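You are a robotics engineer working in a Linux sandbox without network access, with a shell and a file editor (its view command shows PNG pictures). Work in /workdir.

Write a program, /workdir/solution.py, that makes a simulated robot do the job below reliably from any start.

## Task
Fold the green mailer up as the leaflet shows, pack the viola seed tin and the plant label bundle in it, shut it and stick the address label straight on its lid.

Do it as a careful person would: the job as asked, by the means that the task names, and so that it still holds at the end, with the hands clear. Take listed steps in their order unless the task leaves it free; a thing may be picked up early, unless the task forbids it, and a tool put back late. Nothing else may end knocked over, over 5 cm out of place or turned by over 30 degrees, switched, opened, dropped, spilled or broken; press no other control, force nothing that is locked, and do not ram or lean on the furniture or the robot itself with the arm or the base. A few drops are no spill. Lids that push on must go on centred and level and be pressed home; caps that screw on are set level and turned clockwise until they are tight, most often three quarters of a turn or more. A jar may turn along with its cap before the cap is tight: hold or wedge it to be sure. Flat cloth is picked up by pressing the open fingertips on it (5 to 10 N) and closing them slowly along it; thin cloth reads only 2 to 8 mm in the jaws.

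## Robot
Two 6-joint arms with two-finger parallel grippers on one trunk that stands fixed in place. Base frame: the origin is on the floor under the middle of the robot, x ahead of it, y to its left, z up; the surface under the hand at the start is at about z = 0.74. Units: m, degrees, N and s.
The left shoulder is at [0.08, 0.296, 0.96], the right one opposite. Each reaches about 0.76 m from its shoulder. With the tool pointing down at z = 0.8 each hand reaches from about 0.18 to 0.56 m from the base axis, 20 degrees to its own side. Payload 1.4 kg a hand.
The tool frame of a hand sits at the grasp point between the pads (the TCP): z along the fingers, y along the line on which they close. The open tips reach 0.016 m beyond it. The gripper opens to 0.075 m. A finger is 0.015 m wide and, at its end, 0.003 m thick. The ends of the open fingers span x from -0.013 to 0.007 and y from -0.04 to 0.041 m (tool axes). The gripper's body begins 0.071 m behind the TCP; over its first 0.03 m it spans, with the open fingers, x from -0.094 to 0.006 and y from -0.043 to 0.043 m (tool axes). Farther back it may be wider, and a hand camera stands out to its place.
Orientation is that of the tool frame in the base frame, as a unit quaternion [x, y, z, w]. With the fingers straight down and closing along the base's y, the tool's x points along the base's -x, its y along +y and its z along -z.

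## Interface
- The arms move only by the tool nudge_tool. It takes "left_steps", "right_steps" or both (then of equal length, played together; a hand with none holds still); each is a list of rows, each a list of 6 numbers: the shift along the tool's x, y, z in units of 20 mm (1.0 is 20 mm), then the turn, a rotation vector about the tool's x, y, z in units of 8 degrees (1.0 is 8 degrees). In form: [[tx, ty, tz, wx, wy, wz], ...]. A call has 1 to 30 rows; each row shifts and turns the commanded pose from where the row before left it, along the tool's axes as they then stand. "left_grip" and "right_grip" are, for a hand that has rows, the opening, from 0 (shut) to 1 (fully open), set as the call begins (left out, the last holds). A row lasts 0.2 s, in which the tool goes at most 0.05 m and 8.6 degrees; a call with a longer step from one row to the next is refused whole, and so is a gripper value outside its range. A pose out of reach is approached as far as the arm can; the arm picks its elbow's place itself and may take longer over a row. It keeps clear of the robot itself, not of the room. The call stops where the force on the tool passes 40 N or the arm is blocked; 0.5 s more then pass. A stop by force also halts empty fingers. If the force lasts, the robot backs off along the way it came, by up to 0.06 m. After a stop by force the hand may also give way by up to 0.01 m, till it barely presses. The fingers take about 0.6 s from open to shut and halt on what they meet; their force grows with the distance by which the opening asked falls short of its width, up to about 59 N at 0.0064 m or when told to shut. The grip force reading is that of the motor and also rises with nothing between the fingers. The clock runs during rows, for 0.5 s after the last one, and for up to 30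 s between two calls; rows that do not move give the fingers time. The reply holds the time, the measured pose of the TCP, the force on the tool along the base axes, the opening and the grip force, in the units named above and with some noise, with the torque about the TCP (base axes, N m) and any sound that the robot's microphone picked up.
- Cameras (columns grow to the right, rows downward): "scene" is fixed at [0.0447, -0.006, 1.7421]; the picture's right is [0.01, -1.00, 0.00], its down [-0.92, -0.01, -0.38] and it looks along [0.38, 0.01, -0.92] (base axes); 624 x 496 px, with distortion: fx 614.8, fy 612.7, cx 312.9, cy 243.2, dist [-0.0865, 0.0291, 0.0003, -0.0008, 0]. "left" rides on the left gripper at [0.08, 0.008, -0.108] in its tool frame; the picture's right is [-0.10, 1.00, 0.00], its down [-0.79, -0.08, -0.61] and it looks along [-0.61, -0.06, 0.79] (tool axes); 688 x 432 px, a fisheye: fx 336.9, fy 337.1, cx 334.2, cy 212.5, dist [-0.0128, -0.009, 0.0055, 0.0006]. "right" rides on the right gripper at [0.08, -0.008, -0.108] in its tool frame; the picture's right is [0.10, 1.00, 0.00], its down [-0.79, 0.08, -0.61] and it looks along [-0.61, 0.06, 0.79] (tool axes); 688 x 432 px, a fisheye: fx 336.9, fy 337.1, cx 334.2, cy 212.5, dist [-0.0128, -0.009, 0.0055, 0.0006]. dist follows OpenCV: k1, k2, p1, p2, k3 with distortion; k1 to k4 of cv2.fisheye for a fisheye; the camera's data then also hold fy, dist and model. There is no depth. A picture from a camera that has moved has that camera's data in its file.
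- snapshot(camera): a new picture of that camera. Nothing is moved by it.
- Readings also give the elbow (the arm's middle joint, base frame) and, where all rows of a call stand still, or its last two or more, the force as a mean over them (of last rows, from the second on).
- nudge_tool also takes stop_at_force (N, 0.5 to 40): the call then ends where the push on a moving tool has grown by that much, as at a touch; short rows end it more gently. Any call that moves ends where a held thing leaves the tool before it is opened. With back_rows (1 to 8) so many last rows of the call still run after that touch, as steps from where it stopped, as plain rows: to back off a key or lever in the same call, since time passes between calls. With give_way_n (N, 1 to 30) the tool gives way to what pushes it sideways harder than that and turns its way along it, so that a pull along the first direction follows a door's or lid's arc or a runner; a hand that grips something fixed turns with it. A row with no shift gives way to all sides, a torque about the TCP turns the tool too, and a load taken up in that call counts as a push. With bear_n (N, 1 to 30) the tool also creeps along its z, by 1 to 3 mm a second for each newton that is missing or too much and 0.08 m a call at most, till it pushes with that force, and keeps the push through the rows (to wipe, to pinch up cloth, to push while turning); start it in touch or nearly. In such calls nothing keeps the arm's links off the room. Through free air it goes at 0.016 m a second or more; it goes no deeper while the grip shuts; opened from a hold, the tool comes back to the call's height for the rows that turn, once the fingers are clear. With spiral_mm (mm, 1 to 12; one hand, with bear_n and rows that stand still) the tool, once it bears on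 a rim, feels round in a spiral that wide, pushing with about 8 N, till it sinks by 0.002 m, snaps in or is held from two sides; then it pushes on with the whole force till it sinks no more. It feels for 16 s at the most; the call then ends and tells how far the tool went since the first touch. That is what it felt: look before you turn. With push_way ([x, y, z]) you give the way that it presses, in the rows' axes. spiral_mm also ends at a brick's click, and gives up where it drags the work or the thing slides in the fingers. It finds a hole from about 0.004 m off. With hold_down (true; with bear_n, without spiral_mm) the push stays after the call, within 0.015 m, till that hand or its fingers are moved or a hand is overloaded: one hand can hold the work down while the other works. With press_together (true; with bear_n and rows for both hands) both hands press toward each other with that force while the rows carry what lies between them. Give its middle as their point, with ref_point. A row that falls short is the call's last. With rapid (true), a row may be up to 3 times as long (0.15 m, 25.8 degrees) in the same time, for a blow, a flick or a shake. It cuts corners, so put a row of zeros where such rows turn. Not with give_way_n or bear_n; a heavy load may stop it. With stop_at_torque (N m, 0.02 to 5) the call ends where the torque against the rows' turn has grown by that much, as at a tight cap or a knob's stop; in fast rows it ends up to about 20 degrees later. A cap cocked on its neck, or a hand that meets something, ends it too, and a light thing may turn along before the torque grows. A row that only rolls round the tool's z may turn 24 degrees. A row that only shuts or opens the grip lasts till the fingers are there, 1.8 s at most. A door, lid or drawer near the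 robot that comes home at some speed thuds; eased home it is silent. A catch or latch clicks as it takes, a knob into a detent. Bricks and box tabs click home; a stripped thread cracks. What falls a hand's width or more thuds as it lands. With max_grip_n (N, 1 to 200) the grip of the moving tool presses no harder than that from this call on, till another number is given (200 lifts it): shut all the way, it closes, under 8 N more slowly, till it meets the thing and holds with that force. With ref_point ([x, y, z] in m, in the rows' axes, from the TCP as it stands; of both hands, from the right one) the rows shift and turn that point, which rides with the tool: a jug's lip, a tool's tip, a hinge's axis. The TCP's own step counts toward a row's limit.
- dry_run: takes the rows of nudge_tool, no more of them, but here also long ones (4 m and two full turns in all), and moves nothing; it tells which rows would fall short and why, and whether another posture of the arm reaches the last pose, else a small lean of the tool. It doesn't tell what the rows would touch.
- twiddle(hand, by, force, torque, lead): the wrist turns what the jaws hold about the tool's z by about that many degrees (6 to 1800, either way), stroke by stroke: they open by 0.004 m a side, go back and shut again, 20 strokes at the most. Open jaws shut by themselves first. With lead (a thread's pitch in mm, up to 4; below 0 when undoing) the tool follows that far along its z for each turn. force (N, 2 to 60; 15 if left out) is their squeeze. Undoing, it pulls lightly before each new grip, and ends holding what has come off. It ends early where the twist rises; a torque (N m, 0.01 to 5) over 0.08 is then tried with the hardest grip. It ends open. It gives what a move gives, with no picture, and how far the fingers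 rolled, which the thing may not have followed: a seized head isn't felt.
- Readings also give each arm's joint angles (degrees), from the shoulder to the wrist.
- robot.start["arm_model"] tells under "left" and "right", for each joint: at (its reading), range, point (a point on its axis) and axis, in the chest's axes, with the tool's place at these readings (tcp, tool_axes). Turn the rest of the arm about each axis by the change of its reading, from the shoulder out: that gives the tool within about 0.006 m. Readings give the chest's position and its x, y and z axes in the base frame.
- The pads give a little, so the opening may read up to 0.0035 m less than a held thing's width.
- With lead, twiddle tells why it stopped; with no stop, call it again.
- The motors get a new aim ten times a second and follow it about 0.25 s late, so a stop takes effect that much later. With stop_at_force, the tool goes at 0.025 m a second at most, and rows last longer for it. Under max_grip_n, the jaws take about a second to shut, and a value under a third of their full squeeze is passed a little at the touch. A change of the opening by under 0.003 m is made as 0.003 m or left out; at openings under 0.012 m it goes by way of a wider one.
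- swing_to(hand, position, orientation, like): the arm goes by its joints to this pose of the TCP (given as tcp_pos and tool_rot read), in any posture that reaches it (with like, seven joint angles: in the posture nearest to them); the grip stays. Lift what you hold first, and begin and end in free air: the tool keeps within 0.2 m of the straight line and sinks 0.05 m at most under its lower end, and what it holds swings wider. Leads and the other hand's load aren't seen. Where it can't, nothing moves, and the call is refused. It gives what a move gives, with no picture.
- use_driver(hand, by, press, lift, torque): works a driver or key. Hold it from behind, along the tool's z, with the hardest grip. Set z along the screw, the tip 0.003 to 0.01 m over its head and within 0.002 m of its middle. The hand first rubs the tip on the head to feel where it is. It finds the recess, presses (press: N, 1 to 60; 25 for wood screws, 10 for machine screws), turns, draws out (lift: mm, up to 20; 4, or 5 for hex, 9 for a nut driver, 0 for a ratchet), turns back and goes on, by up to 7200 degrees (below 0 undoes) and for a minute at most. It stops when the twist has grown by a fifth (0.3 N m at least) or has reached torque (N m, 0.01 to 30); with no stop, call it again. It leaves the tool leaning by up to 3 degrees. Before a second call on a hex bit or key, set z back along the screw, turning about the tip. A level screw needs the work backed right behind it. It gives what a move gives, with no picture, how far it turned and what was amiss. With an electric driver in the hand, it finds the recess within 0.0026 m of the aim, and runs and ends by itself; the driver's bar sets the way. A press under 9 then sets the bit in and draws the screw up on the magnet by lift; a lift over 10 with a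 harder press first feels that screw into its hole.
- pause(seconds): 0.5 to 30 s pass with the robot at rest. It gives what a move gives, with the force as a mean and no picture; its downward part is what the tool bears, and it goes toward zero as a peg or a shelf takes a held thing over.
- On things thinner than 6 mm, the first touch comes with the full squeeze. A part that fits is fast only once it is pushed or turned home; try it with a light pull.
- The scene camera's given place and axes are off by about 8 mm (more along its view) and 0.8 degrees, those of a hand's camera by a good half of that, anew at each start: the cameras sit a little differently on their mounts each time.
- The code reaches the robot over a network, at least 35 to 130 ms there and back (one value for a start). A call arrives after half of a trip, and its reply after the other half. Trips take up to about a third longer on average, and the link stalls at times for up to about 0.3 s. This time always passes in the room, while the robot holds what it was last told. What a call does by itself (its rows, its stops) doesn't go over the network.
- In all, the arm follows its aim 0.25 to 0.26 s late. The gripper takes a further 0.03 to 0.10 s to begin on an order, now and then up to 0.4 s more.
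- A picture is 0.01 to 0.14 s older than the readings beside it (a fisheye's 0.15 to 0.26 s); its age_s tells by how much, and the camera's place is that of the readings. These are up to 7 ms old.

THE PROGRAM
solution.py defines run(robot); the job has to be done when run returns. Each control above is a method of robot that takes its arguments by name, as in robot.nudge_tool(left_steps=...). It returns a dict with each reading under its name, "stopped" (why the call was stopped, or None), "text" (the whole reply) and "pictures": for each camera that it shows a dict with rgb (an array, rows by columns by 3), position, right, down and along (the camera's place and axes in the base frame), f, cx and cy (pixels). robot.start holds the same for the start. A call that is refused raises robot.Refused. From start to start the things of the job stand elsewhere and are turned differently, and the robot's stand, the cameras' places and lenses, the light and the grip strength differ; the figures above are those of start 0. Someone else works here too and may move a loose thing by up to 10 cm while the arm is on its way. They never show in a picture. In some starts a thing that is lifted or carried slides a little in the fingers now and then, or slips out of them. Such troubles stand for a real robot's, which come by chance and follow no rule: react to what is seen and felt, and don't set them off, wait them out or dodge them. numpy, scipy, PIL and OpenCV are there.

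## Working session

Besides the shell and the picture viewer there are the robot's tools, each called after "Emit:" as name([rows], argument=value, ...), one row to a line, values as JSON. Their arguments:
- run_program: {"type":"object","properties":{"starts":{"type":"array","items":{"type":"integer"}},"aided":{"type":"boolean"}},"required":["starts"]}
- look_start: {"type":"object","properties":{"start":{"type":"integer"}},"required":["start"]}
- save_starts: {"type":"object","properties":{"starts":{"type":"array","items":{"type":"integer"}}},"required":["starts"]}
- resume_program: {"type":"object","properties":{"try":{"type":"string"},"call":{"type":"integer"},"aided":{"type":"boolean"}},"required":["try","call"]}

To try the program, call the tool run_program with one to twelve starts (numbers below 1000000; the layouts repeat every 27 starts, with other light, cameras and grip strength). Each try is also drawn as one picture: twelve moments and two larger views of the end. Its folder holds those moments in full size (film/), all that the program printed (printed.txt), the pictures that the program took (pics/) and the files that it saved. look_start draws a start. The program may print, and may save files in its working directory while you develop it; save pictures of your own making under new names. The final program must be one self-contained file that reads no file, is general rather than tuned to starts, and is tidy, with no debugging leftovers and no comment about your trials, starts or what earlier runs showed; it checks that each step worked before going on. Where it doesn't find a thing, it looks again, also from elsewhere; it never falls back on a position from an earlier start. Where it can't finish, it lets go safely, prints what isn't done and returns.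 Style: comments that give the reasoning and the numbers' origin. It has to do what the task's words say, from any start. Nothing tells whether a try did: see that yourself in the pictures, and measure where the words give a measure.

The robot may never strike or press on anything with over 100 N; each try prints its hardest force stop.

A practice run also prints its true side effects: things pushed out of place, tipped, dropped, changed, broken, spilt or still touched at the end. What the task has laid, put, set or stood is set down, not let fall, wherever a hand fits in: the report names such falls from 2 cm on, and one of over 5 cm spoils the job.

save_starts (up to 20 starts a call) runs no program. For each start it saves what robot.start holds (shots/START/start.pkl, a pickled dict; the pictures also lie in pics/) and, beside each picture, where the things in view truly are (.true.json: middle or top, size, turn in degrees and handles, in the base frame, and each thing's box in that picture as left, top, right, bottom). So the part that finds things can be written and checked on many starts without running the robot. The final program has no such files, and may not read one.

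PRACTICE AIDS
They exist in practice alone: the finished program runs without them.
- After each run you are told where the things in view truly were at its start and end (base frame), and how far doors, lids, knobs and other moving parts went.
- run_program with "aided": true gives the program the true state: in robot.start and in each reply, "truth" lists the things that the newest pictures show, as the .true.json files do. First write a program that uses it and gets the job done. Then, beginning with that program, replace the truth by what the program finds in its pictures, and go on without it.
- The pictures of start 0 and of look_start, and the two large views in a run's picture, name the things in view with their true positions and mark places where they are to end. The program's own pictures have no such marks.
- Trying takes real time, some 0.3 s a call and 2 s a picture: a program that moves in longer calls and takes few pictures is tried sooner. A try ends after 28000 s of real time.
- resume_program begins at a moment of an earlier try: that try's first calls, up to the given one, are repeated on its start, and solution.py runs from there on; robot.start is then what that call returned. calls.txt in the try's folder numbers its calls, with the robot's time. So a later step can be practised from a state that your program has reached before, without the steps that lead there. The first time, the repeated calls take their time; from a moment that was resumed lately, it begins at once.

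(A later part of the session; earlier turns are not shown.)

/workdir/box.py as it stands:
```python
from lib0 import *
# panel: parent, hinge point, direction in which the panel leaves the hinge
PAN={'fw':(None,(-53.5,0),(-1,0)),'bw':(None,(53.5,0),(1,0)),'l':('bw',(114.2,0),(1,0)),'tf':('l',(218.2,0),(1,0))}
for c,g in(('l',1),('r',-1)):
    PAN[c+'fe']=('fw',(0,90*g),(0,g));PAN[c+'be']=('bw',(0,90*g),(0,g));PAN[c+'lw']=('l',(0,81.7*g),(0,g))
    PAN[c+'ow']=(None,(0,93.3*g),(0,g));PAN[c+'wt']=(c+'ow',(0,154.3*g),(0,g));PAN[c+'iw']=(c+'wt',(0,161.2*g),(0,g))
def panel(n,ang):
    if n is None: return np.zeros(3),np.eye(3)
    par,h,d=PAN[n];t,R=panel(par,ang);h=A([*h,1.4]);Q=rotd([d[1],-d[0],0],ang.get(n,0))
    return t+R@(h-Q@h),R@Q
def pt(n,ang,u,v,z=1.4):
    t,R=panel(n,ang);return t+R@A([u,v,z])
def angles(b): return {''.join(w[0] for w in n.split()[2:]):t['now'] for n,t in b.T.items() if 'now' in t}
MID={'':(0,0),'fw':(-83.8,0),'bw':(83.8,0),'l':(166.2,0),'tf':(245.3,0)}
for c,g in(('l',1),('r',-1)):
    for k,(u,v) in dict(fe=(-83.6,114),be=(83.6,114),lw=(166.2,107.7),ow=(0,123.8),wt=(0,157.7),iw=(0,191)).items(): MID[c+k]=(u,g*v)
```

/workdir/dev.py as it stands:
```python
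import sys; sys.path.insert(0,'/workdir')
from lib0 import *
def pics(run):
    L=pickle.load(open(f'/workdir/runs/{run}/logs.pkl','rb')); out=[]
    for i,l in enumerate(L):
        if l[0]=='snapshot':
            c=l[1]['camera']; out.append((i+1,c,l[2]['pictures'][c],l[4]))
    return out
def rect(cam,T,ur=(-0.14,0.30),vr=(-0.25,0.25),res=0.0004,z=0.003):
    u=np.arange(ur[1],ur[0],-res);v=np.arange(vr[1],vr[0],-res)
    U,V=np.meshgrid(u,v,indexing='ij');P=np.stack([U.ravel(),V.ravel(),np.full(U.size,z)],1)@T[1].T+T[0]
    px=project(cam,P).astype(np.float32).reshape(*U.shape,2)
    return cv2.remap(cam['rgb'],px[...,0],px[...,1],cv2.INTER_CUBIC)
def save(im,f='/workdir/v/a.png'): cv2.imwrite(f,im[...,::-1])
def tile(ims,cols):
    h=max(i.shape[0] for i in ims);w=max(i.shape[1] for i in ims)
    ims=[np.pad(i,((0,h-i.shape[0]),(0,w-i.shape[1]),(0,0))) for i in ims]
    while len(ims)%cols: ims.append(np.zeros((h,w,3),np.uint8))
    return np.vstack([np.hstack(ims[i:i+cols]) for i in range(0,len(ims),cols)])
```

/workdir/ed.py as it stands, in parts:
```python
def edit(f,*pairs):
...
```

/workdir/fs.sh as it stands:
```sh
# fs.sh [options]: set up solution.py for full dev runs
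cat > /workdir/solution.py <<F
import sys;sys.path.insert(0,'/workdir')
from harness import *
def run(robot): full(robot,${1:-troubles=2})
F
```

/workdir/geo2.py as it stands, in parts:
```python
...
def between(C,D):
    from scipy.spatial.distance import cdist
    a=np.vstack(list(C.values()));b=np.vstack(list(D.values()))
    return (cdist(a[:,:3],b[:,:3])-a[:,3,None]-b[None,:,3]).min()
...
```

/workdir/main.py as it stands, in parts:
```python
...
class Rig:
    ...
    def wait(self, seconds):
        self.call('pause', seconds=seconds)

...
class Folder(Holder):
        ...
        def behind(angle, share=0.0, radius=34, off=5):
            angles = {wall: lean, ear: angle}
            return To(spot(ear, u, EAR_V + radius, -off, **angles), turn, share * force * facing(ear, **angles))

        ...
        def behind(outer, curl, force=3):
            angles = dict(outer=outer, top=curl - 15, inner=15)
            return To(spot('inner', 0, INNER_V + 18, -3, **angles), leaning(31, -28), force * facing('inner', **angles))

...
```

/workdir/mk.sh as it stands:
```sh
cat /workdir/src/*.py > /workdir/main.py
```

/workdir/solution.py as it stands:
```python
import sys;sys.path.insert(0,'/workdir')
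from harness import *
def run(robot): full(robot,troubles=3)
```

```bash
cd /workdir && cat src/A_job.py harness.py
```

```text
# ---------------------------------------------------------------------------- the whole job

NOMINAL = (400, 0, 0)
POSE_TICKS = np.arange(260, 471, 10), np.arange(-195, 196, 15), np.arange(-36, 37, 4)
POSES, POSE_SHAPE = grid(*POSE_TICKS), tuple(map(len, POSE_TICKS))
# The room wanted at each joint's ends, and how much a degree less counts. A straight elbow has no
# reach left for a push; a wrist at its end merely holds the hand a little askew.
EASY_LOW, EASY_HIGH = JOINT_LOW + np.radians([5, 5, 25, 5, 5, 0]), JOINT_HIGH - np.radians([5, 5, 3, 5, 5, 0])
JOINT_WEIGHT = vec(1, 1, 0.35, 0.5, 0.5, 0.15)


def placed(points, poses):
    """Points of the mailer at its nominal pose, with the mailer at each of these poses."""
    axes = Rotation.from_euler('z', poses[:, 2:], degrees=True).as_matrix()
    return (points - flat_frame(*NOMINAL)[0]) @ axes.transpose(0, 2, 1) + (poses * [1, 1, 0] + TABLE_Z * Z)[:, None]


def thinned(rows, step):
    """One row from each cell of that size."""
    return np.unique(np.rint(rows / step), axis=0, return_index=True)[1]


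def cell_of(poses):
    cells = np.rint((poses - POSES[0]) / [ticks[1] - ticks[0] for ticks in POSE_TICKS]).astype(int)
    return np.ravel_multi_index(np.moveaxis(cells, -1, 0), POSE_SHAPE, mode='clip')


def steps_from(pose, free):
    """How many cells away each pose is, going through free ones only."""
    steps = np.full(POSE_SHAPE, np.inf)
    steps.flat[cell_of(pose)] = 0
    for _ in range(60):
        steps = np.minimum(steps, np.where(free.reshape(POSE_SHAPE), ndimage.minimum_filter(steps, 3) + 1, np.inf))
    return steps.ravel()


class Rehearsal(Labeller):
    """Goes through a step without the robot, to tell what it would be like with the mailer elsewhere."""

    def __init__(self, job, step, *arguments):
        self.__dict__.update(job.__dict__)
        self.left, self.right = self.arms = copy(job.left), copy(job.right)
        self.mailer, self.notes = Mailer(NOMINAL, job.mailer.angles), {arm: [] for arm in self.arms}
        self.card = [self.mailer.dots()]
        self.move({arm: [READY._replace(push=0)] for arm in self.arms}, gap=OPEN / 2)
        step(self, *[getattr(self, a.name) if isinstance(a, Arm) else a for a in arguments])

    def move(self, paths, frame=None, tip=TIP, gap=None, **_):
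        for arm, steps in paths.items():
            arm.gap = arm.gap if gap is None else gap
            for step in steps:
                end, tool, arm.push = arm.goal(step, frame or self.mailer.frame, arm.mirror @ tip)
                arm.aim = tcp, _ = end - tool @ arm.mirror @ tip, tool
                arm.q = arm.joints_for(tcp, tool)
                fingers = [[x, side * (arm.gap / 2 + y), z, r] for x, y, z, r in FINGER_BALLS for side in (-1, 1)]
                balls = np.vstack([fingers, HAND_BALLS])
                balls[:, :3] = tcp + balls[:, :3] @ tool.T
                self.notes[arm].append((tcp, tool, balls, chest_guards(*arm.command(arm.q, arm.push, arm.mirror @ tip))))

    def look(self, *_):
        self.mailer, self.expected = self.mailer.with_angles(**self.expected), {}
        self.card.append(self.mailer.dots())

    def picture(self, camera):
        pass

    def press_side(self, arm):
        pass

    def call(self, control, **arguments):
        pass

    def check(self, ok, complaint):
        pass

    def costs(self, poses, reaching_in=False):
        """For each pose, the sum of the squares of what is lacking in reach and in room."""
        card, elbow_room = np.vstack(self.card), 55 * reaching_in
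        card = card[thinned(card, 22)]
        lacks = [0.5 * (22 + elbow_room - self.room.clearance(placed(card, poses), elbow_room).min(1)),
                 0.5 * (10 + self.room.lookup(self.room.outside, placed(self.mailer.edges[0, :4, 0], poses)).max(1))]
        turns, standing = Rotation.from_euler('z', poses[:, 2:], degrees=True).as_matrix(), KDTree(self.card[0])
        for arm, notes in self.notes.items():
            tcps, tools, balls, guards = map(np.array, zip(*notes))
            some = thinned(np.c_[tcps, 150 * tools.reshape(-1, 9)], 30)
            hand = placed(tcps[some], poses), turns[:, None] @ tools[some]
            q, motor = arm.joints_for(*hand), arm.motor(*hand)
            lacks += list((JOINT_WEIGHT * np.degrees(np.maximum(EASY_LOW - q, q - EASY_HIGH)).max(1)).T)
            lacks.append(0.5 * (14 - arm.chest_room(placed(guards[some].reshape(-1, 3), poses).reshape(len(poses), -1, 4, 3)).min(1)))
            balls = balls.reshape(-1, 4)
            balls = balls[thinned(balls, 16)]
            lacks.append(0.5 * (10 - (self.room.clearance(placed(balls[:, :3], poses)) - balls[:, 3]).min(1)))
            lacks.append(0.5 * (10 + MOTOR_RADIUS - self.room.clearance(motor).min(1)))
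            # Where the motor stands depends on the way to the shoulder, so it may meet the upright lid.
            beside_lid = (motor - (poses * [1, 1, 0] + TABLE_Z * Z)[:, None]) @ turns + self.mailer.frame[0]
            lacks.append(0.5 * (4 + 11 * reaching_in + MOTOR_RADIUS - standing.query(beside_lid, distance_upper_bound=50)[0].min(1)))
            pressing = balls[balls[:, 2] < TABLE_Z + 12, :3]
            lacks.append(0.5 * (15 + self.room.lookup(self.room.outside, placed(pressing, poses)).max(1, initial=-99)))
        self.lacks = np.maximum(lacks, 0)
        return (self.lacks ** 2).sum(0)


class Job(Labeller):

    def __init__(self, robot):
        super().__init__(robot)
        self.done = []

    def place_for(self, step, options, reaching_in=False):
        """Shift the mailer to where that step has reach and room enough, unless it has so here.
        options are the arguments that the step may be given; the best of them is returned."""
        for thing in self.loose:
            self.notice(thing, self.pictures, 130)
        self.room.update(self.pictures)
        needs, costs = [Rehearsal(self, step, *option) for option in options], None
        for patience in (9, 30, 80, np.inf):  # each further shift has to be worth more
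            staying = [need.costs(self.mailer.pose[None], reaching_in)[0] for need in needs]
            self.planned(needs[np.argmin(staying)], self.mailer.pose, reaching_in)
            if min(staying) < patience:
                break
            if costs is None:  # a shift misses by about a cell, so the neighbours count too
                costs = np.min([ndimage.uniform_filter(need.costs(POSES, reaching_in).reshape(POSE_SHAPE), 3)
                                for need in needs], 0).ravel()
            if not self.shift(costs, min(staying) - patience):
                break
        return options[np.argmin(staying)]

    def shift(self, costs, limit):
        """To the pose that costs least, round what is in the way; not if that costs over the limit."""
        ways = self.ways_to_shift()
        trials = [Rehearsal(self, *way, vec(*NOMINAL)) for way in ways]
        at_end = np.array([trial.costs(POSES) for trial in trials])
        card = trials[0].card[0][thinned(trials[0].card[0], 22)]
        room = self.room.clearance(placed(card, POSES)).min(1)
        free = room >= min(18, room[cell_of(self.mailer.pose)])
        away = steps_from(self.mailer.pose, free)
        costs = costs + at_end.min(0) / 2 + (away / 9) ** 2 + norm((POSES - NOMINAL) / (40, 60, 16)) ** 2
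        goal = POSES[costs.argmin()]
        if costs.min() > limit + 3:
            return False
        to_go = steps_from(goal, free) + norm((POSES - goal) / (100, 100, 30))
        for _ in range(3):
            here = self.mailer.pose
            straight = free[cell_of(here + np.linspace(0.15, 1, 12)[:, None, None] * (POSES - here))].all(0)
            efforts = at_end + [trial.costs(here[None]) for trial in trials]
            best = np.where(straight, to_go + np.sqrt(at_end.min(0)) / 10, np.inf).argmin()
            self.planned(None, POSES[best], goal)
            way, *how = ways[efforts[:, best].argmin()]
            way(self, *how, POSES[best])
            if to_go[best] < 2:
                break
        return True

    def planned(self, *_):
        pass

    def report(self, text):
        print(text)

    def withdraw(self):
        """Take the push out, let go of the card and draw the hands back along their fingers, then
        out to the sides. A hand that cannot go yet tries again once the other has gone."""
        for arm in self.arms:
            arm.resync(arm.sent)
        for arm in 2 * sorted(self.arms, key=lambda arm: arm is self.carrier()):
            try:
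                self.move({hand: [To(rows=4)] for hand in self.arms})
                point, turn = arm.local(arm.aim, self.mailer.frame, TIP)
                if point[2] < 100 or point[1] < 150 and point[2] < 230:
                    self.go(arm, To(rows=2), To(point - 70 * turn[:, 2] + 10 * Z), stride=12,
                            gap=None if arm is self.carrier() else min(OPEN, arm.gap + 14))
                u, v, z = self.at(arm)
                self.go(arm, To(vec(u, max(v, READY.point[1]), max(z, 100))))
            except Trouble as trouble:
                self.report(f'While backing off: {trouble}.')
                arm.resync(arm.sent)

    def back_off(self):
        """After a mishap the creases may be anywhere, so it takes a good look."""
        if self.room is None:
            return self.park(*self.arms)
        self.withdraw()
        for arm in self.arms:
            self.settle(arm)
        self.look(*self.side_views(*[arm for arm in self.arms if arm is not self.carrier()]), unsure=True)

    def give_up(self):
        if self.room is not None:
            self.withdraw()
            if self.carrier():
                self.put_back()
        self.park(*self.arms)

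    def attempt(self, title, step, options, tries=5):
        for count in range(tries):
            try:
                if count:
                    self.back_off()
                if step in (Job.survey, Job.pack, Job.label):  # these see to the mailer's place themselves
                    step(self, *options[0])
                else:
                    step(self, *self.place_for(step, options))
                self.done.append(title)
                return
            except Trouble as trouble:
                self.report(f'While trying to {title}: {trouble}.')
        raise Trouble(f'{tries} tries to {title} failed')

    def steps(self):
        """Each with the arguments that it may be given: where there is a choice, either hand."""
        left, right = [(self.left,)], [(self.right,)]
        open_sides = [(arm,) for arm in self.arms if arm.own('outer') not in self.locked]
        begun = [(arm,) for arm, in open_sides if self.mailer and self.angles(arm)['top'] + self.angles(arm)['inner'] > 12]
        prised = [(arm,) for arm in self.arms if self.mailer and self.angles(arm)['wing'] > 12]  # the overfold flattens it again
        return [('find everything', Job.survey, [()]),
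                ('lift the back wall', Job.lift_back_wall, prised or left + right),
                ('fold the back wall', Job.overfold_back_wall, prised or left + right),
                ('fold the front wall', Job.fold_front_wall, left + right),
                ('fold the right ears', Job.fold_ears, right),
                ('fold the left ears', Job.fold_ears, left),
                ('fold one side wall', Job.fold_side, begun or open_sides),
                ('fold the other side wall', Job.fold_side, open_sides),
                ('pack the seed tin', Job.pack, [(TIN,)]),
                ('pack the label bundle', Job.pack, [(BUNDLE,)]),
                ('fold the tuck flap', Job.fold_tuck, left + right),
                ('fold the left wing', Job.fold_wing, left),
                ('fold the right wing', Job.fold_wing, right),
                ('shut the lid', Job.shut, left + right),
                ('stick on the label', Job.label, [()])]

    def finish(self):
        try:
            while len(self.done) < len(self.steps()):
                self.attempt(*self.steps()[len(self.done)])
            print('The mailer is folded, packed, shut and labelled.')
        except (Trouble, ArithmeticError, ValueError, cv2.error) as trouble:
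            print(f'Giving up: {trouble}. Not done:', ', '.join(title for title, *_ in self.steps() if title not in self.done))
            with suppress(Trouble):
                self.give_up()


def run(robot):
    Job(robot).finish()
"dev harness: logging, checkpoints, truth"
import sys,os,pickle,time,traceback,numpy as np
sys.path.insert(0,'/workdir')
import main
from main import *
np.set_printoptions(suppress=True,linewidth=200,precision=1)
SHORT={'fw':'front','bw':'back','l':'lid','tf':'tuck'}
for c,s in(('l',''),('r','_r')):
    for k,v in dict(fe='front_ear',be='back_ear',lw='wing',ow='outer',wt='top',iw='inner').items(): SHORT[c+k]=v+s
LONG={v:k for k,v in SHORT.items()}
import box
MID={SHORT.get(k,'floor'):v for k,v in box.MID.items()}
def brief(an,low=2.5): return ' '.join(f'{LONG[k]}={v:.0f}' for k,v in an.items() if abs(v)>=low)
class Spy:
    def __init__(s,robot):
        s.robot=robot;s.start=robot.start;s.Refused=robot.Refused;s.n=0;s.T={};s.age={};s.f=open('log.txt','w');s.logs=[];s.upd(robot.start);s.clock=0;s.looks=[]
    def say(s,*a): print(*a,file=s.f,flush=True)
    def upd(s,r):
        for t in r.get('truth',[]): s.T[t['name']]=t;s.age[t['name']]=s.n
    def __getattr__(s,name):
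        def f(**k):
            try: r=getattr(s.robot,name)(**k)
            except s.robot.Refused as e: s.n+=1;s.say('  ! refused',s.n,name,str(e)[:150]);raise
            s.n+=1
            if name=='snapshot': s.upd(r)
            s.clock=r.get('clock',s.clock)
            for l in r['text'].split('\n'):
                if any(w in l for w in('heard','reach','short','stopped','leant','thud')): s.say('  !',s.n,l[:130])
            s.logs.append((name,k,{a:b for a,b in r.items() if a!='pictures'},s.n));return r
        return f
    def mailer(s,prior,age=3):
        "true mailer from the middles of its panels; unseen creases keep the prior"
        an=dict(prior.angles);obs={};known=set()
        for n,t in s.T.items():
            if s.n-s.age[n]<age and n.startswith('green mailer') and 'inside' not in n and 'centre' in t:
                k=SHORT.get(''.join(w[0] for w in n.split()[2:]),'floor');obs[k]=np.array(t['centre'])*1000
                if 'now' in t: an[k]=t['now'];known.add(k)
        if len(obs)<2: return prior,known
        free=[k for k in CREASES if k not in known];a0=np.array([an[k] for k in free],float)
        def res(x):
            a=dict(an,**dict(zip(free,x[3:])));o,R=flat_frame(*x[:3])
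            return np.r_[np.concatenate([R@spot(k,*MID[k],**a)+o-p for k,p in obs.items()]),(x[3:]-a0)*0.01]
        x=least_squares(res,np.r_[prior.pose,a0]).x
        return Mailer(x[:3],dict(an,**dict(zip(free,x[3:])))),known
def slim(p):
    "a picture small enough to keep"
    q=Picture.__new__(Picture);q.__dict__.update({k:v for k,v in p.__dict__.items() if k in('focal','middle','fisheye','lens','eye','axes','told','table_colour')})
    return dict(q.__dict__,raw=cv2.imencode('.png',p.raw)[1],arm=p.arm.name if p.arm else None)
def unslim(d):
    p=Picture(dict(f=d['focal'][0],fy=d['focal'][1],cx=d['middle'][0],cy=d['middle'][1],model='fisheye' if d['fisheye'] else '',dist=d['lens'],position=d['eye']/1000,right=d['axes'][:,0],down=d['axes'][:,1],along=d['axes'][:,2],rgb=cv2.imdecode(d['raw'],1)),d['table_colour'])
    p.raw=cv2.imdecode(d['raw'],1);p.arm=d['arm'];return p
def dev(cls,cheat=True,marks=True):
    class Dev(cls):
        def picture(s,camera,shot=None):
            shot=shot or s.call('snapshot',camera=camera)['pictures'][camera]
            p=super().picture(camera,shot);p.raw=shot['rgb'];return p
        def true(s,age=3):
            s.truth,s.known=s.robot.mailer(getattr(s,'truth',s.mailer),age);return s.truth
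        def track(s,pictures,spans,unsure):
            true=s.true(3);prior=s.mailer;t=time.time()
            m=true if cheat else super().track(pictures,spans,unsure)
            s.robot.looks.append(dict(n=s.robot.n,pictures=[slim(p) for p in pictures],spans=spans,prior=(prior.pose,prior.angles),true=(true.pose,true.angles),known=s.known,got=(m.pose,m.angles),locked=set(s.locked)))
            if not hasattr(s,'bias'): s.bias=m.pose-true.pose
            e=m.pose-true.pose-s.bias;bad=' '.join(f'{LONG[k]}={m.angles[k]:.0f}({true.angles[k]:.0f})' for k in CREASES if k in s.known and k not in s.locked and abs(m.angles[k]-true.angles[k])>6)
            s.robot.say(s.robot.n,'LOOK',np.round(m.pose).astype(int),s.changed(m.angles),*(['POSE',e] if norm(e*[1,1,2])>3.5 else []),*(['ERR',bad] if bad else []),*([f'ex {x:.2f}'] if (x:=explained(m,pictures))<0.85 else []))
            return m
        def true_frame(s,name,z=TABLE_Z):
            t=s.robot.T[name];c=np.array(t['centre'])*1000
            return flat_frame(c[0],c[1],t['yaw']+(0 if t['size'][0]>t['size'][1] else 90),z)
        def tell(s,*names):
            o,ax=s.true().frame
            for n in names:
                t=s.robot.T[n];s.robot.say('     ',n,(np.array(t['centre'])*1000-o)@ax,'yaw',round(t['yaw']-s.truth.pose[2],1),'tilt',t['tilt'],'age',s.robot.n-s.robot.age[n])
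        def changed(s,an):
            old=getattr(s,'said',{});new={k:v for k,v in an.items() if abs(v-old.get(k,0))>=2.5};s.said={**old,**new}
            return brief(new,0)
        def mark(s,tag):
            if not marks: return
            s.robot.snapshot(camera='scene');t=s.true(1);b=getattr(s,'bias',np.zeros(3));d=s.mailer.frame[1].T@(t.frame[0]+b*[1,1,0]-s.mailer.frame[0])
            hands=' '.join(f"{a.name[0].upper()}{np.round(s.at(a)).astype(int)}{np.round(s.at(a)-s.aimed_at(a)).astype(int)}g{a.gap:.1f}" for a in s.arms if s.at(a)[1]<185 or s.at(a)[2]<100)
            s.robot.say(s.robot.n,' ',tag,s.changed({k:t.angles[k] for k in s.known}),'| d',np.round(d[:2]),round(t.pose[2]+b[2]-s.mailer.pose[2]),hands)
    return Dev
def save(job,name):
    d={k:v for k,v in job.__dict__.items() if k!='robot' and not callable(v)}
    pickle.dump((d,job.robot.n),open(f'{name}.ck','wb'));job.robot.say('== checkpoint',name,'call',job.robot.n,'clock',job.robot.clock)
def load(cls,robot,f):
    import glob
    job=cls.__new__(cls);d,n=pickle.load(open(glob.glob(f)[0],'rb'));job.__dict__.update(d);job.robot=robot;robot.n=n
    for a in job.arms: a.read(robot.start)
    return job
def guard(spy,f):
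    try: f()
    except Exception: spy.say(traceback.format_exc()[-700:])
    finally: pickle.dump(spy.logs,open('logs.pkl','wb'));pickle.dump(spy.looks,open('looks.pkl','wb'))
LACKS=['card','path','floor']+[a+b for a in 'LR' for b in('j0','j1','j2','j3','j4','j5','chest','room','edge')]
def lacks(n,i):
    names=['card','floor']+[a+b for a in 'LR' for b in('j0','j1','j2','j3','j4','j5','chest','room','motor','lid','edge')]
    return ' '.join(f'{k}={v:.0f}' for k,v in zip(names,n.lacks[:,i]) if v>=1.5)
class Stop(Exception): pass
def devjob(marks=True,until=None,troubles=99):
    class J(dev(Job,False,marks)):
        def planned(s,n,pose,x):
            if n is None: s.robot.say('   plan ->',pose,*(['for',x] if norm(pose-x) else []))
            elif n.costs(pose[None],x)[0]>4: s.robot.say('   plan',pose.round(),lacks(n,0))
        def attempt(s,title,*a,**k):
            i=len(s.done)
            if until is not None and i>until: raise Stop
            if i: save(s,f's{i}',title)
            return super().attempt(title,*a,**k)
        def report(s,text):
            s.robot.say(s.robot.n,'TROUBLE',text);print(s.robot.n,text);s.ntroubles=getattr(s,'ntroubles',0)+1
            if s.ntroubles>troubles: raise Stop
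    return J
def save(job,name,title=''):
    d={k:v for k,v in job.__dict__.items() if k not in('robot','ntroubles') and not callable(v)}
    d['pictures']=d.get('pictures',[])[:1]
    pickle.dump((d,job.robot.n),open(f'{name}.ck','wb'));job.robot.say('==',name,title,'call',job.robot.n,'clock',job.robot.clock)
def guard(spy,f):
    try: f()
    except Stop: pass
    except Exception: spy.say(traceback.format_exc()[-700:]);print('CRASH')
    finally: pickle.dump(spy.logs,open('logs.pkl','wb'));pickle.dump(spy.looks,open('looks.pkl','wb'))
def full(robot,ck=None,**k):
    spy=Spy(robot);J=devjob(**k)
    def f():
        j=load(J,spy,f'/workdir/runs/{ck[0]}*/{ck[1]}.ck') if ck else J(spy)
        j.finish()
    guard(spy,f)
```

```bash
cd /workdir && cat br.sh lg.sh && sh br.sh 103 | cut -c1-170 | head -120
```

```text
# br.sh run...: plans, troubles and odd looks only
for d in $(for r in "$@"; do ls -d /workdir/runs/$r*; done); do echo "# $(basename $d) $(grep '^==' $d/log.txt | tail -1 | cut -c4-60)"; grep -E "TROUBLE|plan|Error|thud|ex 0|score|FINAL" $d/log.txt | sed -E 's/ +/ /g; s/\. / /g; s/\.\]/]/g; s/\[ /[/g; s/While trying to //' | cut -c1-150; done
# lg.sh run [from-step]: the log without the noise
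cat /workdir/runs/$1*/log.txt | awk -v s="== s${2:-0} " 'BEGIN{p=(s=="== s0 ")} index($0,s)==1{p=1} p' | sed -E 's/ +/ /g; s/\. / /g; s/\.\]/]/g; s/\[ /[/g' | cut -c1-${3:-170}
# 103_start0 s14 stick on the label call 558 clock 1113.1
 plan [263 28 6] Lchest=9 Rchest=9
 plan -> [330 30 12]
 plan [326 29 11] Lj2=2 Lchest=32
 plan -> [390 45 8]
 plan [394 44 9] Lj5=3 Rroom=7
 plan [399 43 7] Lroom=12 Rlid=4
 plan -> [370 0 -12] for [370 -45 -8]
 plan -> [370 -45 -8]
 plan [390 -45 -7] card=3 Rroom=20
 plan -> [420 75 -20] for [430 75 -12]
 plan -> [430 75 -12]
 plan [439 74 -14] Lj3=3
 plan [439 75 -13] Rroom=7
 plan -> [440 105 -16]
 plan [452 105 -16] Lj3=7
 plan -> [410 0 0]
 plan [413 1 0] Llid=2
423 score 0.79 [18.2 -15.4 2.8] | d [-1 0] 0 L[-4 -7 99][-1 3 -2]g42.4
 plan [413 1 0] Llid=16
 plan -> [400 -15 28]
 plan [397 -16 29] Lchest=3
456 score 0.76 [-25 -3.5 2.8] | d [1 -2] -1 L[-25 -2 91][-3 3 -6]g27.4
 plan [399 -17 28] Lj5=4
 plan -> [400 15 4]
589 LOOK [400 17 4] l=88 rlw=90 rwt=82 riw=98 ex 0.75
# 103_start1 s14 stick on the label call 593 clock 1164.9
 plan [342 -105 -15] Rj5=5 Rchest=25
 plan -> [410 -90 -20]
 plan [403 -91 -19] Rj5=2
108 TROUBLE fold the back wall: the right jaws shut on 12.7 mm.
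 plan [403 -91 -19] Rj5=2
 plan [404 -90 -19] Lroom=12
 plan -> [370 -105 -8]
 plan [377 -107 -9] Rlid=4
 plan [396 -108 -9] Rchest=9 Rroom=13
 plan -> [430 -90 12]
 plan [441 -87 10] Rroom=4
 plan -> [400 -15 0]
 plan [407 -15 0] Llid=2
422 score 0.78 [23.9 -13.3 2.8] | d [4 -3] -1 L[-1 -9 103][2 1 1]g42.4
 plan [411 -15 -0] Llid=16
 plan -> [420 -45 24]
 plan [419 -46 24] Lchest=2 Llid=3
455 score 0.75 [-18.8 -11.8 2.8] | d [3 -6] -2 L[-22 -4 96][0 1 -1]g27.3
 plan [424 -46 22] Lj5=4
 plan -> [400 15 4]
514 TROUBLE fold the left wing: the crease wing is at 33 degrees.
 plan [400 34 1] Lj2=3
624 LOOK [400 34 1] l=89 rlw=90 rwt=82 riw=98 POSE [0.2 3.5 0.3] ex 0.74
# 103_start3 s14 stick on the label call 677 clock 1359.0
 plan [270 75 8] Lchest=18 Rchest=4
 plan -> [310 45 4]
 plan [307 50 6] Lj2=2 Lj5=4 Lchest=36 Rroom=2
 plan -> [400 105 16]
 plan [387 99 12] Lj5=6 Lchest=3
114 TROUBLE fold the back wall: the left jaws shut on 7.8 mm.
 plan [387 99 12] Lj5=6 Lchest=3
142 TROUBLE fold the back wall: the left jaws shut on 17.5 mm.
 plan [387 99 13] Lj5=6 Lchest=3
 plan [388 98 13] Rroom=16
 plan -> [350 15 -12] for [370 0 -12]
 plan -> [370 0 -12]
 plan [375 -0 -12] card=2 Lj5=4
 plan [382 -0 -13] card=5 Rchest=3 Rroom=17
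 plan -> [350 90 4] for [370 90 8]
 plan -> [370 90 8]
 plan [375 92 7] Lchest=7
 plan -> [350 0 -16] for [360 0 -16]
 plan [362 8 -14] Lj2=5 Lj3=8 Lchest=5 Lmotor=9 Rchest=7
 plan -> [380 75 -4] for [430 60 12]
 plan -> [430 60 12]
 plan [438 56 9] Rroom=16
 plan -> [400 165 12]
 plan [393 164 10] card=17
 plan -> [400 30 0]
494 score 0.78 [21.5 -12.6 2.8] | d [-1 -0] 0 L[-3 -8 105][0 2 4]g42.5
 plan [393 41 -1] Llid=14
 plan -> [430 0 24]
 plan [423 8 23] Lchest=3 Llid=2
527 score 0.77 [-23.5 -4.5 2.8] | d [-0 -0] 0 L[-22 -3 101][-1 2 3]g27.3
 plan [423 8 24] Lj5=3
573 TROUBLE fold the left wing: the crease wing is at -2 degrees.
 plan [424 11 21] Rj2=43 Rj3=16 Rroom=40 Rmotor=21
 plan -> [400 0 -4]
 plan [399 -1 -3] Rj2=8 Rj3=5
 plan -> [380 -30 -4]
708 LOOK [378 -31 -6] l=89 rlw=90 rwt=82 liw=98 riw=98 ex 0.76
# 103_start4 s14 stick on the label call 540 clock 1082.8
 plan [434 -131 -6] card=2 Lj2=22 Rj2=19 Rmotor=2
 plan -> [390 -30 -16]
80 LOOK [402 -41 -15] rfe=-3 rlw=50 POSE [4 -2.4 -0.1] ex 0.76
85 LOOK [402 -41 -15] lwt=3 POSE [4.1 -2.5 -0 ] ex 0.80
 plan [398 -38 -15] Lj5=2 Lroom=9
 plan -> [470 0 4]
 plan [472 -0 1] Llid=5
 plan [485 -1 -2] card=10
 plan -> [430 -30 0] for [430 -30 -4]
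 plan [457 -30 -0] Llid=4
 plan -> [400 -15 12]
386 score 0.78 [23.4 -13.8 2.8] | d [0 -0] 0 L[-1 -10 102][1 0 1]g42.6
 plan [404 -12 12] Llid=13
 plan -> [410 -45 28]
 plan [411 -43 28] Lchest=6 Llid=3
426 score 0.79 [-22 -5.6 2.8] | d [-1 5] -3 L[-16 -28 91][6 -23 -6]g27.4
 plan [409 -38 25] Lj5=4
 plan -> [400 0 0]
 plan [403 13 -2] Lj2=6 Lj3=2
 plan -> [380 30 4]
571 LOOK [385 34 5] tf=88 rlw=90 rwt=82 riw=98 ex 0.75
# 103_start5 s14 stick on the label call 570 clock 1136.1
 plan [418 40 -22] Rroom=8
 plan -> [370 0 12]
 plan [390 4 2] Lj2=14
 plan -> [370 0 12]
 plan [382 -3 10] Lchest=6
 plan -> [410 -45 8]
 plan [409 -41 9] Llid=2 Rj5=4
 plan -> [380 30 12]
 plan [388 25 13] Llid=2 Rj5=2
```

```bash
cd /workdir && sh lg.sh 103_start1 2 | sed -n 1,22p; sh lg.sh 103_start1 11 | sed -n 1,40p; echo; sh lg.sh 103_start3 1 | sed -n 1,50p
```

```text
== s2 fold the back wall call 93 clock 149.1
 plan [342 -105 -15] Rj5=5 Rchest=25
 plan -> [410 -90 -20]
100 LOOK [403 -91 -19] bw=45
 plan [403 -91 -19] Rj5=2
104 LOOK [403 -92 -19] 
108 pinched | d [1 -1] 0 L[6 143 0][-3 2 -3]g0.0 R[129 98 88][-1 -1 -2]g12.7
108 TROUBLE While trying to fold the back wall: the right jaws shut on 12.7 mm.
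128 LOOK [403 -91 -19] 
 plan [403 -91 -19] Rj5=2
132 LOOK [403 -92 -19] 
136 pinched | d [1 -1] 0 L[6 142 -1][-4 1 -4]g0.0 R[130 98 86][-1 -1 -2]g2.2
139 top rbe=-18 lbe=-18 rlw=-29 | d [2 0] 0 L[6 143 -1][-3 2 -4]g0.0 R[-49 98 59][7 0 15]g2.5
147 LOOK [404 -90 -19] bw=88 l=5 lbe=-3 rbe=-15 rlw=-2 ERR lbe=-3(-15)
== s3 fold the front wall call 147 clock 280.6
 plan [404 -90 -19] Lroom=12
 plan -> [370 -105 -8]
154 LOOK [377 -107 -9] lbe=-6 ERR lbe=-6(-15)
 plan [377 -107 -9] Rlid=4
158 LOOK [378 -106 -9] bw=86 lbe=-12
165 edge9 | d [1 -3] 0 L[-64 101 11][-2 -1 0]g75.0 R[-79 108 7][-2 -1 4]g25.5
168 prised lfe=82 | d [1 -3] 0 L[-64 62 60][-3 -7 4]g75.0 R[-79 110 5][-2 1 2]g25.6
== s11 fold the left wing call 496 clock 961.1
500 pinched riw=87 rwt=94 | d [1 4] -1 R[-13 86 29][2 -4 -1]g8.9
503 LOOK [400 30 0] rwt=82 riw=98
506 wing tf=68 l=8 riw=86 rwt=94 llw=59 | d [3 -4] -1 L[68 66 132][33 19 18]g0.0 R[-14 91 26][0 -3 -4]g8.9
514 LOOK [397 33 1] bw=91 l=4 tf=73 llw=33 rwt=82 riw=98 ERR tf=73(59)
514 TROUBLE While trying to fold the left wing: the crease wing is at 33 degrees.
532 LOOK [397 33 1] tf=61
536 pinched riw=88 rwt=93 | d [2 1] 0 R[-13 88 31][2 -2 1]g8.9
539 LOOK [398 36 1] rwt=82 riw=98
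542 wing l=-2 riw=87 rwt=93 llw=161 | d [1 -2] 0 L[43 48 123][11 2 10]g0.0 R[-16 91 27][0 -1 -3]g8.9
550 LOOK [399 36 0] l=1 llw=98 rwt=82 riw=98
== s12 fold the right wing call 550 clock 1074.9
554 pinched liw=100 riw=88 rwt=92 llw=87 | d [2 -5] 0 L[-12 88 32][3 -1 2]g8.9
557 LOOK [400 33 0] llw=98 rwt=82 riw=98 ERR llw=98(87)
560 wing l=-3 rlw=171 riw=88 rwt=92 llw=87 | d [1 -3] 0 L[-15 91 28][0 -1 -2]g8.9 R[49 48 124][13 1 9]g0.0
568 LOOK [400 34 1] l=1 llw=90 rlw=104 rwt=82 riw=98
== s13 shut the lid call 568 clock 1118.2
 plan [400 34 1] Lj2=3
571 press tf=115 l=17 rwt=92 llw=87 | d [1 -3] 0 L[25 8 148][-12 3 -11]g40.0
573 43 l=27 | d [2 -3] 0 L[-6 6 127][7 2 4]g40.4
575 fork l=47 | d [2 -3] 0 L[-21 7 112][-5 3 -2]g28.8
 ! 576 stopped in row 4 (left hand): the held thing left the tool; the commanded pose is now the measured one
578 60 l=60 | d [3 -3] 0 L[-30 7 95][-5 2 -2]g28.1
580 in tf=108 l=77 | d [5 -4] 0 L[-35 6 71][-4 1 -5]g28.1
585 LOOK [400 34 1] l=74 tf=122 rwt=82 POSE [-0.4 3.5 0.2] ERR tf=122(100)
588 pressed tf=88 l=92 rwt=92 | d [-0 -3] 0 L[-31 11 58][-1 1 -6]g0.0
593 LOOK [400 34 1] l=89 llw=89 rwt=82 POSE [0 3.8 0 ]
== s14 stick on the label call 593 clock 1164.9
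598 pinched l=92 riw=88 rwt=92 | d [0 -4] 0 R[-120 472 87][7 5 10]g0.4
601 over | d [0 -4] 0 R[-15 18 115][-1 -1 0]g0.4
603 touch | d [0 -4] 0 R[-16 19 102][-2 0 -1]g0.4
605 down | d [-0 -4] 0 R[-28 19 70][1 0 5]g0.4
608 pinned | d [-0 -4] 0 L[10 -14 64][-1 1 3]g0.0 R[-28 19 70][0 0 5]g0.4
611 out | d [-0 -4] 0 L[10 -14 64][-1 1 3]g0.0 R[-61 17 70][0 -2 0]g12.4
624 LOOK [400 34 1] l=89 rlw=90 rwt=82 riw=98 POSE [0.2 3.5 0.3] ex 0.74

== s1 lift the back wall call 59 clock 79.4
 plan [270 75 8] Lchest=18 Rchest=4
 plan -> [310 45 4]
66 LOOK [306 50 6] 
70 LOOK [308 51 6] 
74 edge3 | d [-1 -1] 0 L[191 97 12][-3 -2 0]g74.9 R[147 42 5][-1 0 2]g29.6
77 prised llw=35 | d [-1 -1] 0 L[184 40 58][-9 -22 -4]g74.9 R[147 43 5][-1 1 2]g29.6
80 LOOK [309 51 6] fw=-3
85 LOOK [309 50 6] 
89 pinched fw=0 | d [-1 0] 0 L[170 97 13][0 -1 0]g2.3 R[3 46 0][-2 1 -3]g0.0
91 top bw=94 llw=6 | d [-1 0] 0 L[38 105 111][-1 3 -6]g2.3 R[3 46 0][-2 2 -3]g0.0
99 LOOK [307 50 6] bw=49 llw=27
== s2 fold the back wall call 99 clock 168.7
 plan [307 50 6] Lj2=2 Lj5=4 Lchest=36 Rroom=2
 plan -> [400 105 16]
106 LOOK [387 99 12] bw=45
 plan [387 99 12] Lj5=6 Lchest=3
110 LOOK [387 101 12] 
114 pinched | d [1 -1] 0 L[128 99 88][-2 0 -2]g7.8 R[8 144 0][-2 2 -3]g0.0
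114 TROUBLE While trying to fold the back wall: the left jaws shut on 7.8 mm.
134 LOOK [387 99 12] rwt=3 riw=-3
 plan [387 99 12] Lj5=6 Lchest=3
138 LOOK [387 101 13] 
142 pinched riw=-0 | d [1 -1] 0 L[130 99 87][-1 0 -2]g17.5 R[8 143 0][-1 2 -3]g0.0
142 TROUBLE While trying to fold the back wall: the left jaws shut on 17.5 mm.
162 LOOK [387 99 13] lwt=3
 plan [387 99 13] Lj5=6 Lchest=3
166 LOOK [387 100 13] 
170 pinched | d [1 -2] 0 L[129 99 87][-1 0 -2]g2.3 R[7 144 0][-2 2 -3]g0.0
173 top lwt=0 rbe=-15 lbe=-15 llw=-24 | d [7 -5] -2 L[-32 99 65][23 1 21]g2.7 R[9 147 0][-1 5 -3]g0.0
181 LOOK [388 98 13] bw=87 l=3 llw=-3 liw=-3
== s3 fold the front wall call 181 clock 371.2
 plan [388 98 13] Rroom=16
 plan -> [350 15 -12] for [370 0 -12]
188 LOOK [361 22 -10] l=-9 tf=5 llw=-7
 plan -> [370 0 -12]
195 LOOK [375 0 -12] bw=80 l=-2
 plan [375 -0 -12] card=2 Lj5=4
199 LOOK [376 1 -11] bw=77 l=2 tf=2 llw=-2 rlw=3
203 edge3 liw=-0 | d [0 -1] 0 L[-65 102 10][-3 0 -1]g74.9 R[-79 111 4][-2 2 1]g25.4
206 prised lfe=77 | d [0 -1] 0 L[-65 65 59][-3 -5 2]g74.9 R[-79 112 4][-2 3 1]g25.7
209 LOOK [376 0 -12] lfe=35
214 LOOK [376 0 -12] 
218 pinched lfe=37 l=-0 | d [0 0] 0 L[-90 104 13][-2 0 0]g2.0 R[17 40 3][-1 0 0]g74.9
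220 top low=-4 lfe=4 fw=100 | d [0 -1] 2 L[-51 109 32][-5 1 -3]g2.0 R[18 40 5][0 0 2]g74.5
225 LOOK [378 2 -11] fw=52 lfe=26 low=-1
229 pinched lfe=16 | d [2 -2] 0 L[-71 107 32][-1 0 0]g2.0 R[16 42 3][0 -1 0]g74.9
231 top lfe=-34 fw=144 rfe=-20 | d [1 -2] 0 L[-26 102 31][-1 -2 8]g3.9 R[22 42 4][6 0 1]g74.9
245 LOOK [382 0 -13] fw=88 lfe=-5 rfe=-12
== s4 fold the right ears call 245 clock 514.0
```

```bash
cd /workdir && sh lg.sh 103_start3 11 | sed -n 1,40p; echo; sh lg.sh 103_start5 13 | sed -n 1,40p; cat fm.py pc.py | head -60
```

```text
== s11 fold the left wing call 555 clock 1121.5
559 pinched riw=91 rwt=90 | d [1 2] 0 R[-14 90 32][1 1 2]g9.0
562 LOOK [421 8 21] rwt=82 riw=98
565 wing riw=90 rwt=90 l=-5 tf=72 liw=95 | d [1 1] 0 L[54 49 129][16 3 14]g0.0 R[-16 91 29][-1 1 -1]g9.0
573 LOOK [422 8 22] l=-0 tf=79 rwt=82 liw=98 riw=98 ERR tf=79(72)
573 TROUBLE While trying to fold the left wing: the crease wing is at -2 degrees.
591 LOOK [422 9 21] tf=76 llw=-1
595 pinched riw=92 rwt=89 | d [0 2] 0 R[-13 89 31][2 0 1]g9.0
598 LOOK [422 12 21] rwt=82 riw=98
601 wing riw=91 rwt=89 l=-6 llw=164 tf=72 liw=95 | d [-1 -1] 0 L[50 48 123][13 1 8]g0.0 R[-17 92 27][0 0 -3]g9.0
609 LOOK [424 11 21] l=-1 tf=80 llw=100 rwt=82 liw=98 riw=98 ERR tf=80(72)
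== s12 fold the right wing call 609 clock 1232.5
 plan [424 11 21] Rj2=43 Rj3=16 Rroom=40 Rmotor=21
 plan -> [400 0 -4]
614 pinched rwt=88 llw=87 tf=72 liw=96 | d [1 -0] 0 L[-14 88 30][1 -2 0]g9.0
622 LOOK [398 1 -4] tf=79 rwt=82 liw=98 ERR tf=79(72)
626 pinched rwt=88 | d [1 -1] 0 L[-13 87 32][2 -2 2]g9.0
629 LOOK [397 0 -4] bw=90 rwt=82
632 wing rwt=88 l=-6 rlw=166 tf=72 liw=95 | d [1 -0] -1 L[-15 88 29][-1 -3 -1]g9.0 R[48 47 123][11 0 7]g0.0
640 LOOK [399 -1 -3] l=-1 tf=77 rlw=102 rwt=82 liw=98
== s13 shut the lid call 640 clock 1294.7
 plan [399 -1 -3] Rj2=8 Rj3=5
 plan -> [380 -30 -4]
645 pinched rwt=88 liw=95 | d [1 -3] 0 L[-12 86 33][3 -3 3]g9.0
653 LOOK [380 -29 -4] rwt=82 liw=98
656 press riw=92 rwt=88 l=10 tf=116 liw=94 | d [1 -0] 0 R[33 6 152][-7 1 -8]g40.2
658 43 l=26 tf=113 | d [0 -0] 0 R[-5 6 128][8 1 4]g40.2
660 fork l=47 tf=115 | d [3 0] 0 R[-19 6 114][-3 2 0]g26.5
662 60 l=60 tf=112 | d [2 0] 0 R[-29 7 97][-4 2 0]g26.5
664 in l=79 tf=104 | d [5 0] 0 R[-36 6 70][-5 1 -6]g26.1
669 LOOK [379 -30 -6] l=71 tf=113 rwt=82 liw=98 riw=98 ERR tf=113(102)
672 pressed riw=92 rwt=88 l=91 tf=88 liw=94 | d [-1 -0] 0 R[-30 13 58][0 3 -6]g0.0
677 LOOK [378 -31 -6] rwt=82 liw=98 riw=98
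== s14 stick on the label call 677 clock 1359.0
682 pinched riw=92 rwt=88 liw=94 | d [-0 0] 0 R[34 206 84][6 -2 7]g0.4
685 over | d [-0 0] 0 R[-15 17 116][0 -2 1]g0.4
687 touch | d [-0 0] 0 R[-15 17 102][0 -2 0]g0.4
689 down | d [-1 0] 0 R[-28 19 67][1 0 2]g0.4
692 pinned | d [-1 0] 0 L[11 -15 65][0 0 4]g0.0 R[-28 19 67][1 0 2]g0.4
695 out | d [-1 0] 0 L[11 -15 65][0 0 4]g0.0 R[-60 17 71][0 -2 1]g12.1

== s13 shut the lid call 511 clock 1040.4
514 press l=13 tf=116 rwt=92 riw=88 | d [-1 -1] 0 R[30 9 149][-9 4 -11]g40.1
516 43 l=27 bw=91 | d [-0 -1] 0 R[-5 8 125][7 4 1]g40.5
 ! 517 stopped in row 4 (right hand): the held thing left the tool; the commanded pose is now the measured one
519 fork l=47 | d [2 -2] 0 R[-19 9 112][-3 5 -2]g27.5
521 60 l=60 tf=113 | d [2 -1] 0 R[-29 10 95][-4 5 -3]g27.5
523 in l=78 tf=105 | d [5 -1] 0 R[-35 9 69][-4 4 -7]g27.5
528 LOOK [384 5 -3] l=58 tf=113 llw=90 rwt=82 riw=98 ERR tf=113(104)
528 TROUBLE While trying to shut the lid: the crease lid is at 58 degrees.
546 LOOK [384 5 -3] llw=115 rlw=113 ERR tf=113(104) llw=115(89) rlw=113(99)
549 press rlw=99 l=87 tf=92 llw=89 rwt=92 riw=88 | d [-1 -4] 0 L[-33 6 63][-6 2 -14]g40.1
551 43 | d [-1 -4] 0 L[-35 6 65][-3 2 -8]g39.8
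553 fork | d [2 -3] 0 L[-36 10 82][-9 6 -9]g27.9
555 60 | d [2 -3] 0 L[-38 10 83][-10 5 -11]g27.9
557 in | d [5 -5] 0 L[-37 10 70][-4 5 -2]g27.5
562 LOOK [389 0 -3] tf=110 llw=115 rlw=113 rwt=82 riw=98 ERR tf=110(92) llw=115(89) rlw=113(99)
565 pressed rlw=99 l=92 tf=88 riw=88 llw=89 rwt=92 | d [-2 -1] 0 L[-35 15 58][-5 5 -5]g0.0
570 LOOK [389 0 -3] l=89 tf=91 llw=115 rlw=113 rwt=82 riw=98 ERR llw=115(89) rlw=113(99)
== s14 stick on the label call 570 clock 1136.1
575 pinched rlw=99 l=92 tf=88 riw=88 llw=89 rwt=92 | d [-2 -0] 0 R[209 263 86][5 1 9]g0.3
578 over | d [-2 -0] 0 R[-15 20 116][0 1 1]g0.3
580 touch | d [-2 -0] 0 R[-15 18 101][0 -1 -1]g0.3
582 down | d [-2 -0] 0 R[-27 19 65][1 0 0]g0.3
585 pinned | d [-2 -0] 0 L[10 -14 65][-1 1 4]g0.0 R[-27 19 65][1 0 0]g0.3
588 out | d [-2 -0] 0 L[10 -14 65][-1 1 4]g0.0 R[-61 18 71][0 -1 0]g12.2
601 LOOK [389 0 -3] l=89 rlw=90 rwt=82 riw=98 ex 0.74
"fm.py run:film-index ...: tile film frames"
import sys,glob
from dev import *
ims=[]
for a in sys.argv[1:]:
    r,i=a.split(':');d=glob.glob(f'/workdir/runs/{r}')[0];ims.append(cv2.imread(sorted(glob.glob(d+'/film/*.png'))[int(i)])[:,70:570,::-1])
save(tile(ims,3))
"pc.py run:n[:cam] ... tile the program's pictures nearest to log call n (file numbers are offset), cropped about the mailer"
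import sys,glob,re,os
from dev import *
ims=[]
for a in sys.argv[1:]:
    r,n,*c=a.split(':');c=c[0] if c else 'scene'
    d=glob.glob(f'/workdir/runs/{r}*')[0];fs=sorted(glob.glob(f'{d}/pics/*_{c}.png'))
    f=min(fs,key=lambda f:abs(int(os.path.basename(f).split('_')[0])-int(n)-0.4));im=cv2.imread(f)[...,::-1];print(os.path.basename(f),end=' ')
    ims.append(cv2.resize(im[90:450,110:530],None,fx=1.3,fy=1.3,interpolation=cv2.INTER_CUBIC) if c=='scene' else cv2.resize(im,(546,343)))
save(tile(ims,min(3,len(ims))))
```

```bash
cd /workdir && cat ed.py && python3 - <<'E'
from ed import edit
edit('4_rig',("""        self.go(arm, *steps, frame=frame, gap=0, squeeze=squeeze, still=2 if steps else 5)
""","""        self.go(arm, *steps, frame=frame, gap=0, squeeze=squeeze, still=2 if steps else 5)
        if arm.gap > between[1]:  # from wide open it takes longer
            self.wait(1)
"""))
edit('8_pack',("""        start, clear = behind(min(0, now['wing']), 0, 16), behind(85, 0, 20).point
        self.go(arm, To(vec(10, 200, 140), start.turn), To(start.point + vec(0, 45, 30)), start, gap=0)
""","""        # The finger is 20 mm wide at its end, and the lid's lean is only known to 5 degrees.
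        start, clear = behind(min(0, now['wing']), 0, 26), behind(85, 0, 20).point
        self.go(arm, To(vec(10, 200, 140), start.turn), To(start.point + vec(3, 45, 30)), start, gap=0, still=1)
"""))
E
sh fs.sh troubles=4
```

```text
def edit(f,*pairs):
    "(old,new) or (from,upto,new)"
    s=open(f'/workdir/src/{f}.py').read()
    for p in pairs:
        if len(p)==2:
            assert s.count(p[0])==1,(f,p[0],s.count(p[0]));s=s.replace(*p)
        else:
            a=s.index(p[0]);b=s.index(p[1],a) if p[1] else len(s);s=s[:a]+p[2]+s[b:]
    open(f'/workdir/src/{f}.py','w').write(s)
    import os;os.system('sh /workdir/mk.sh')
```

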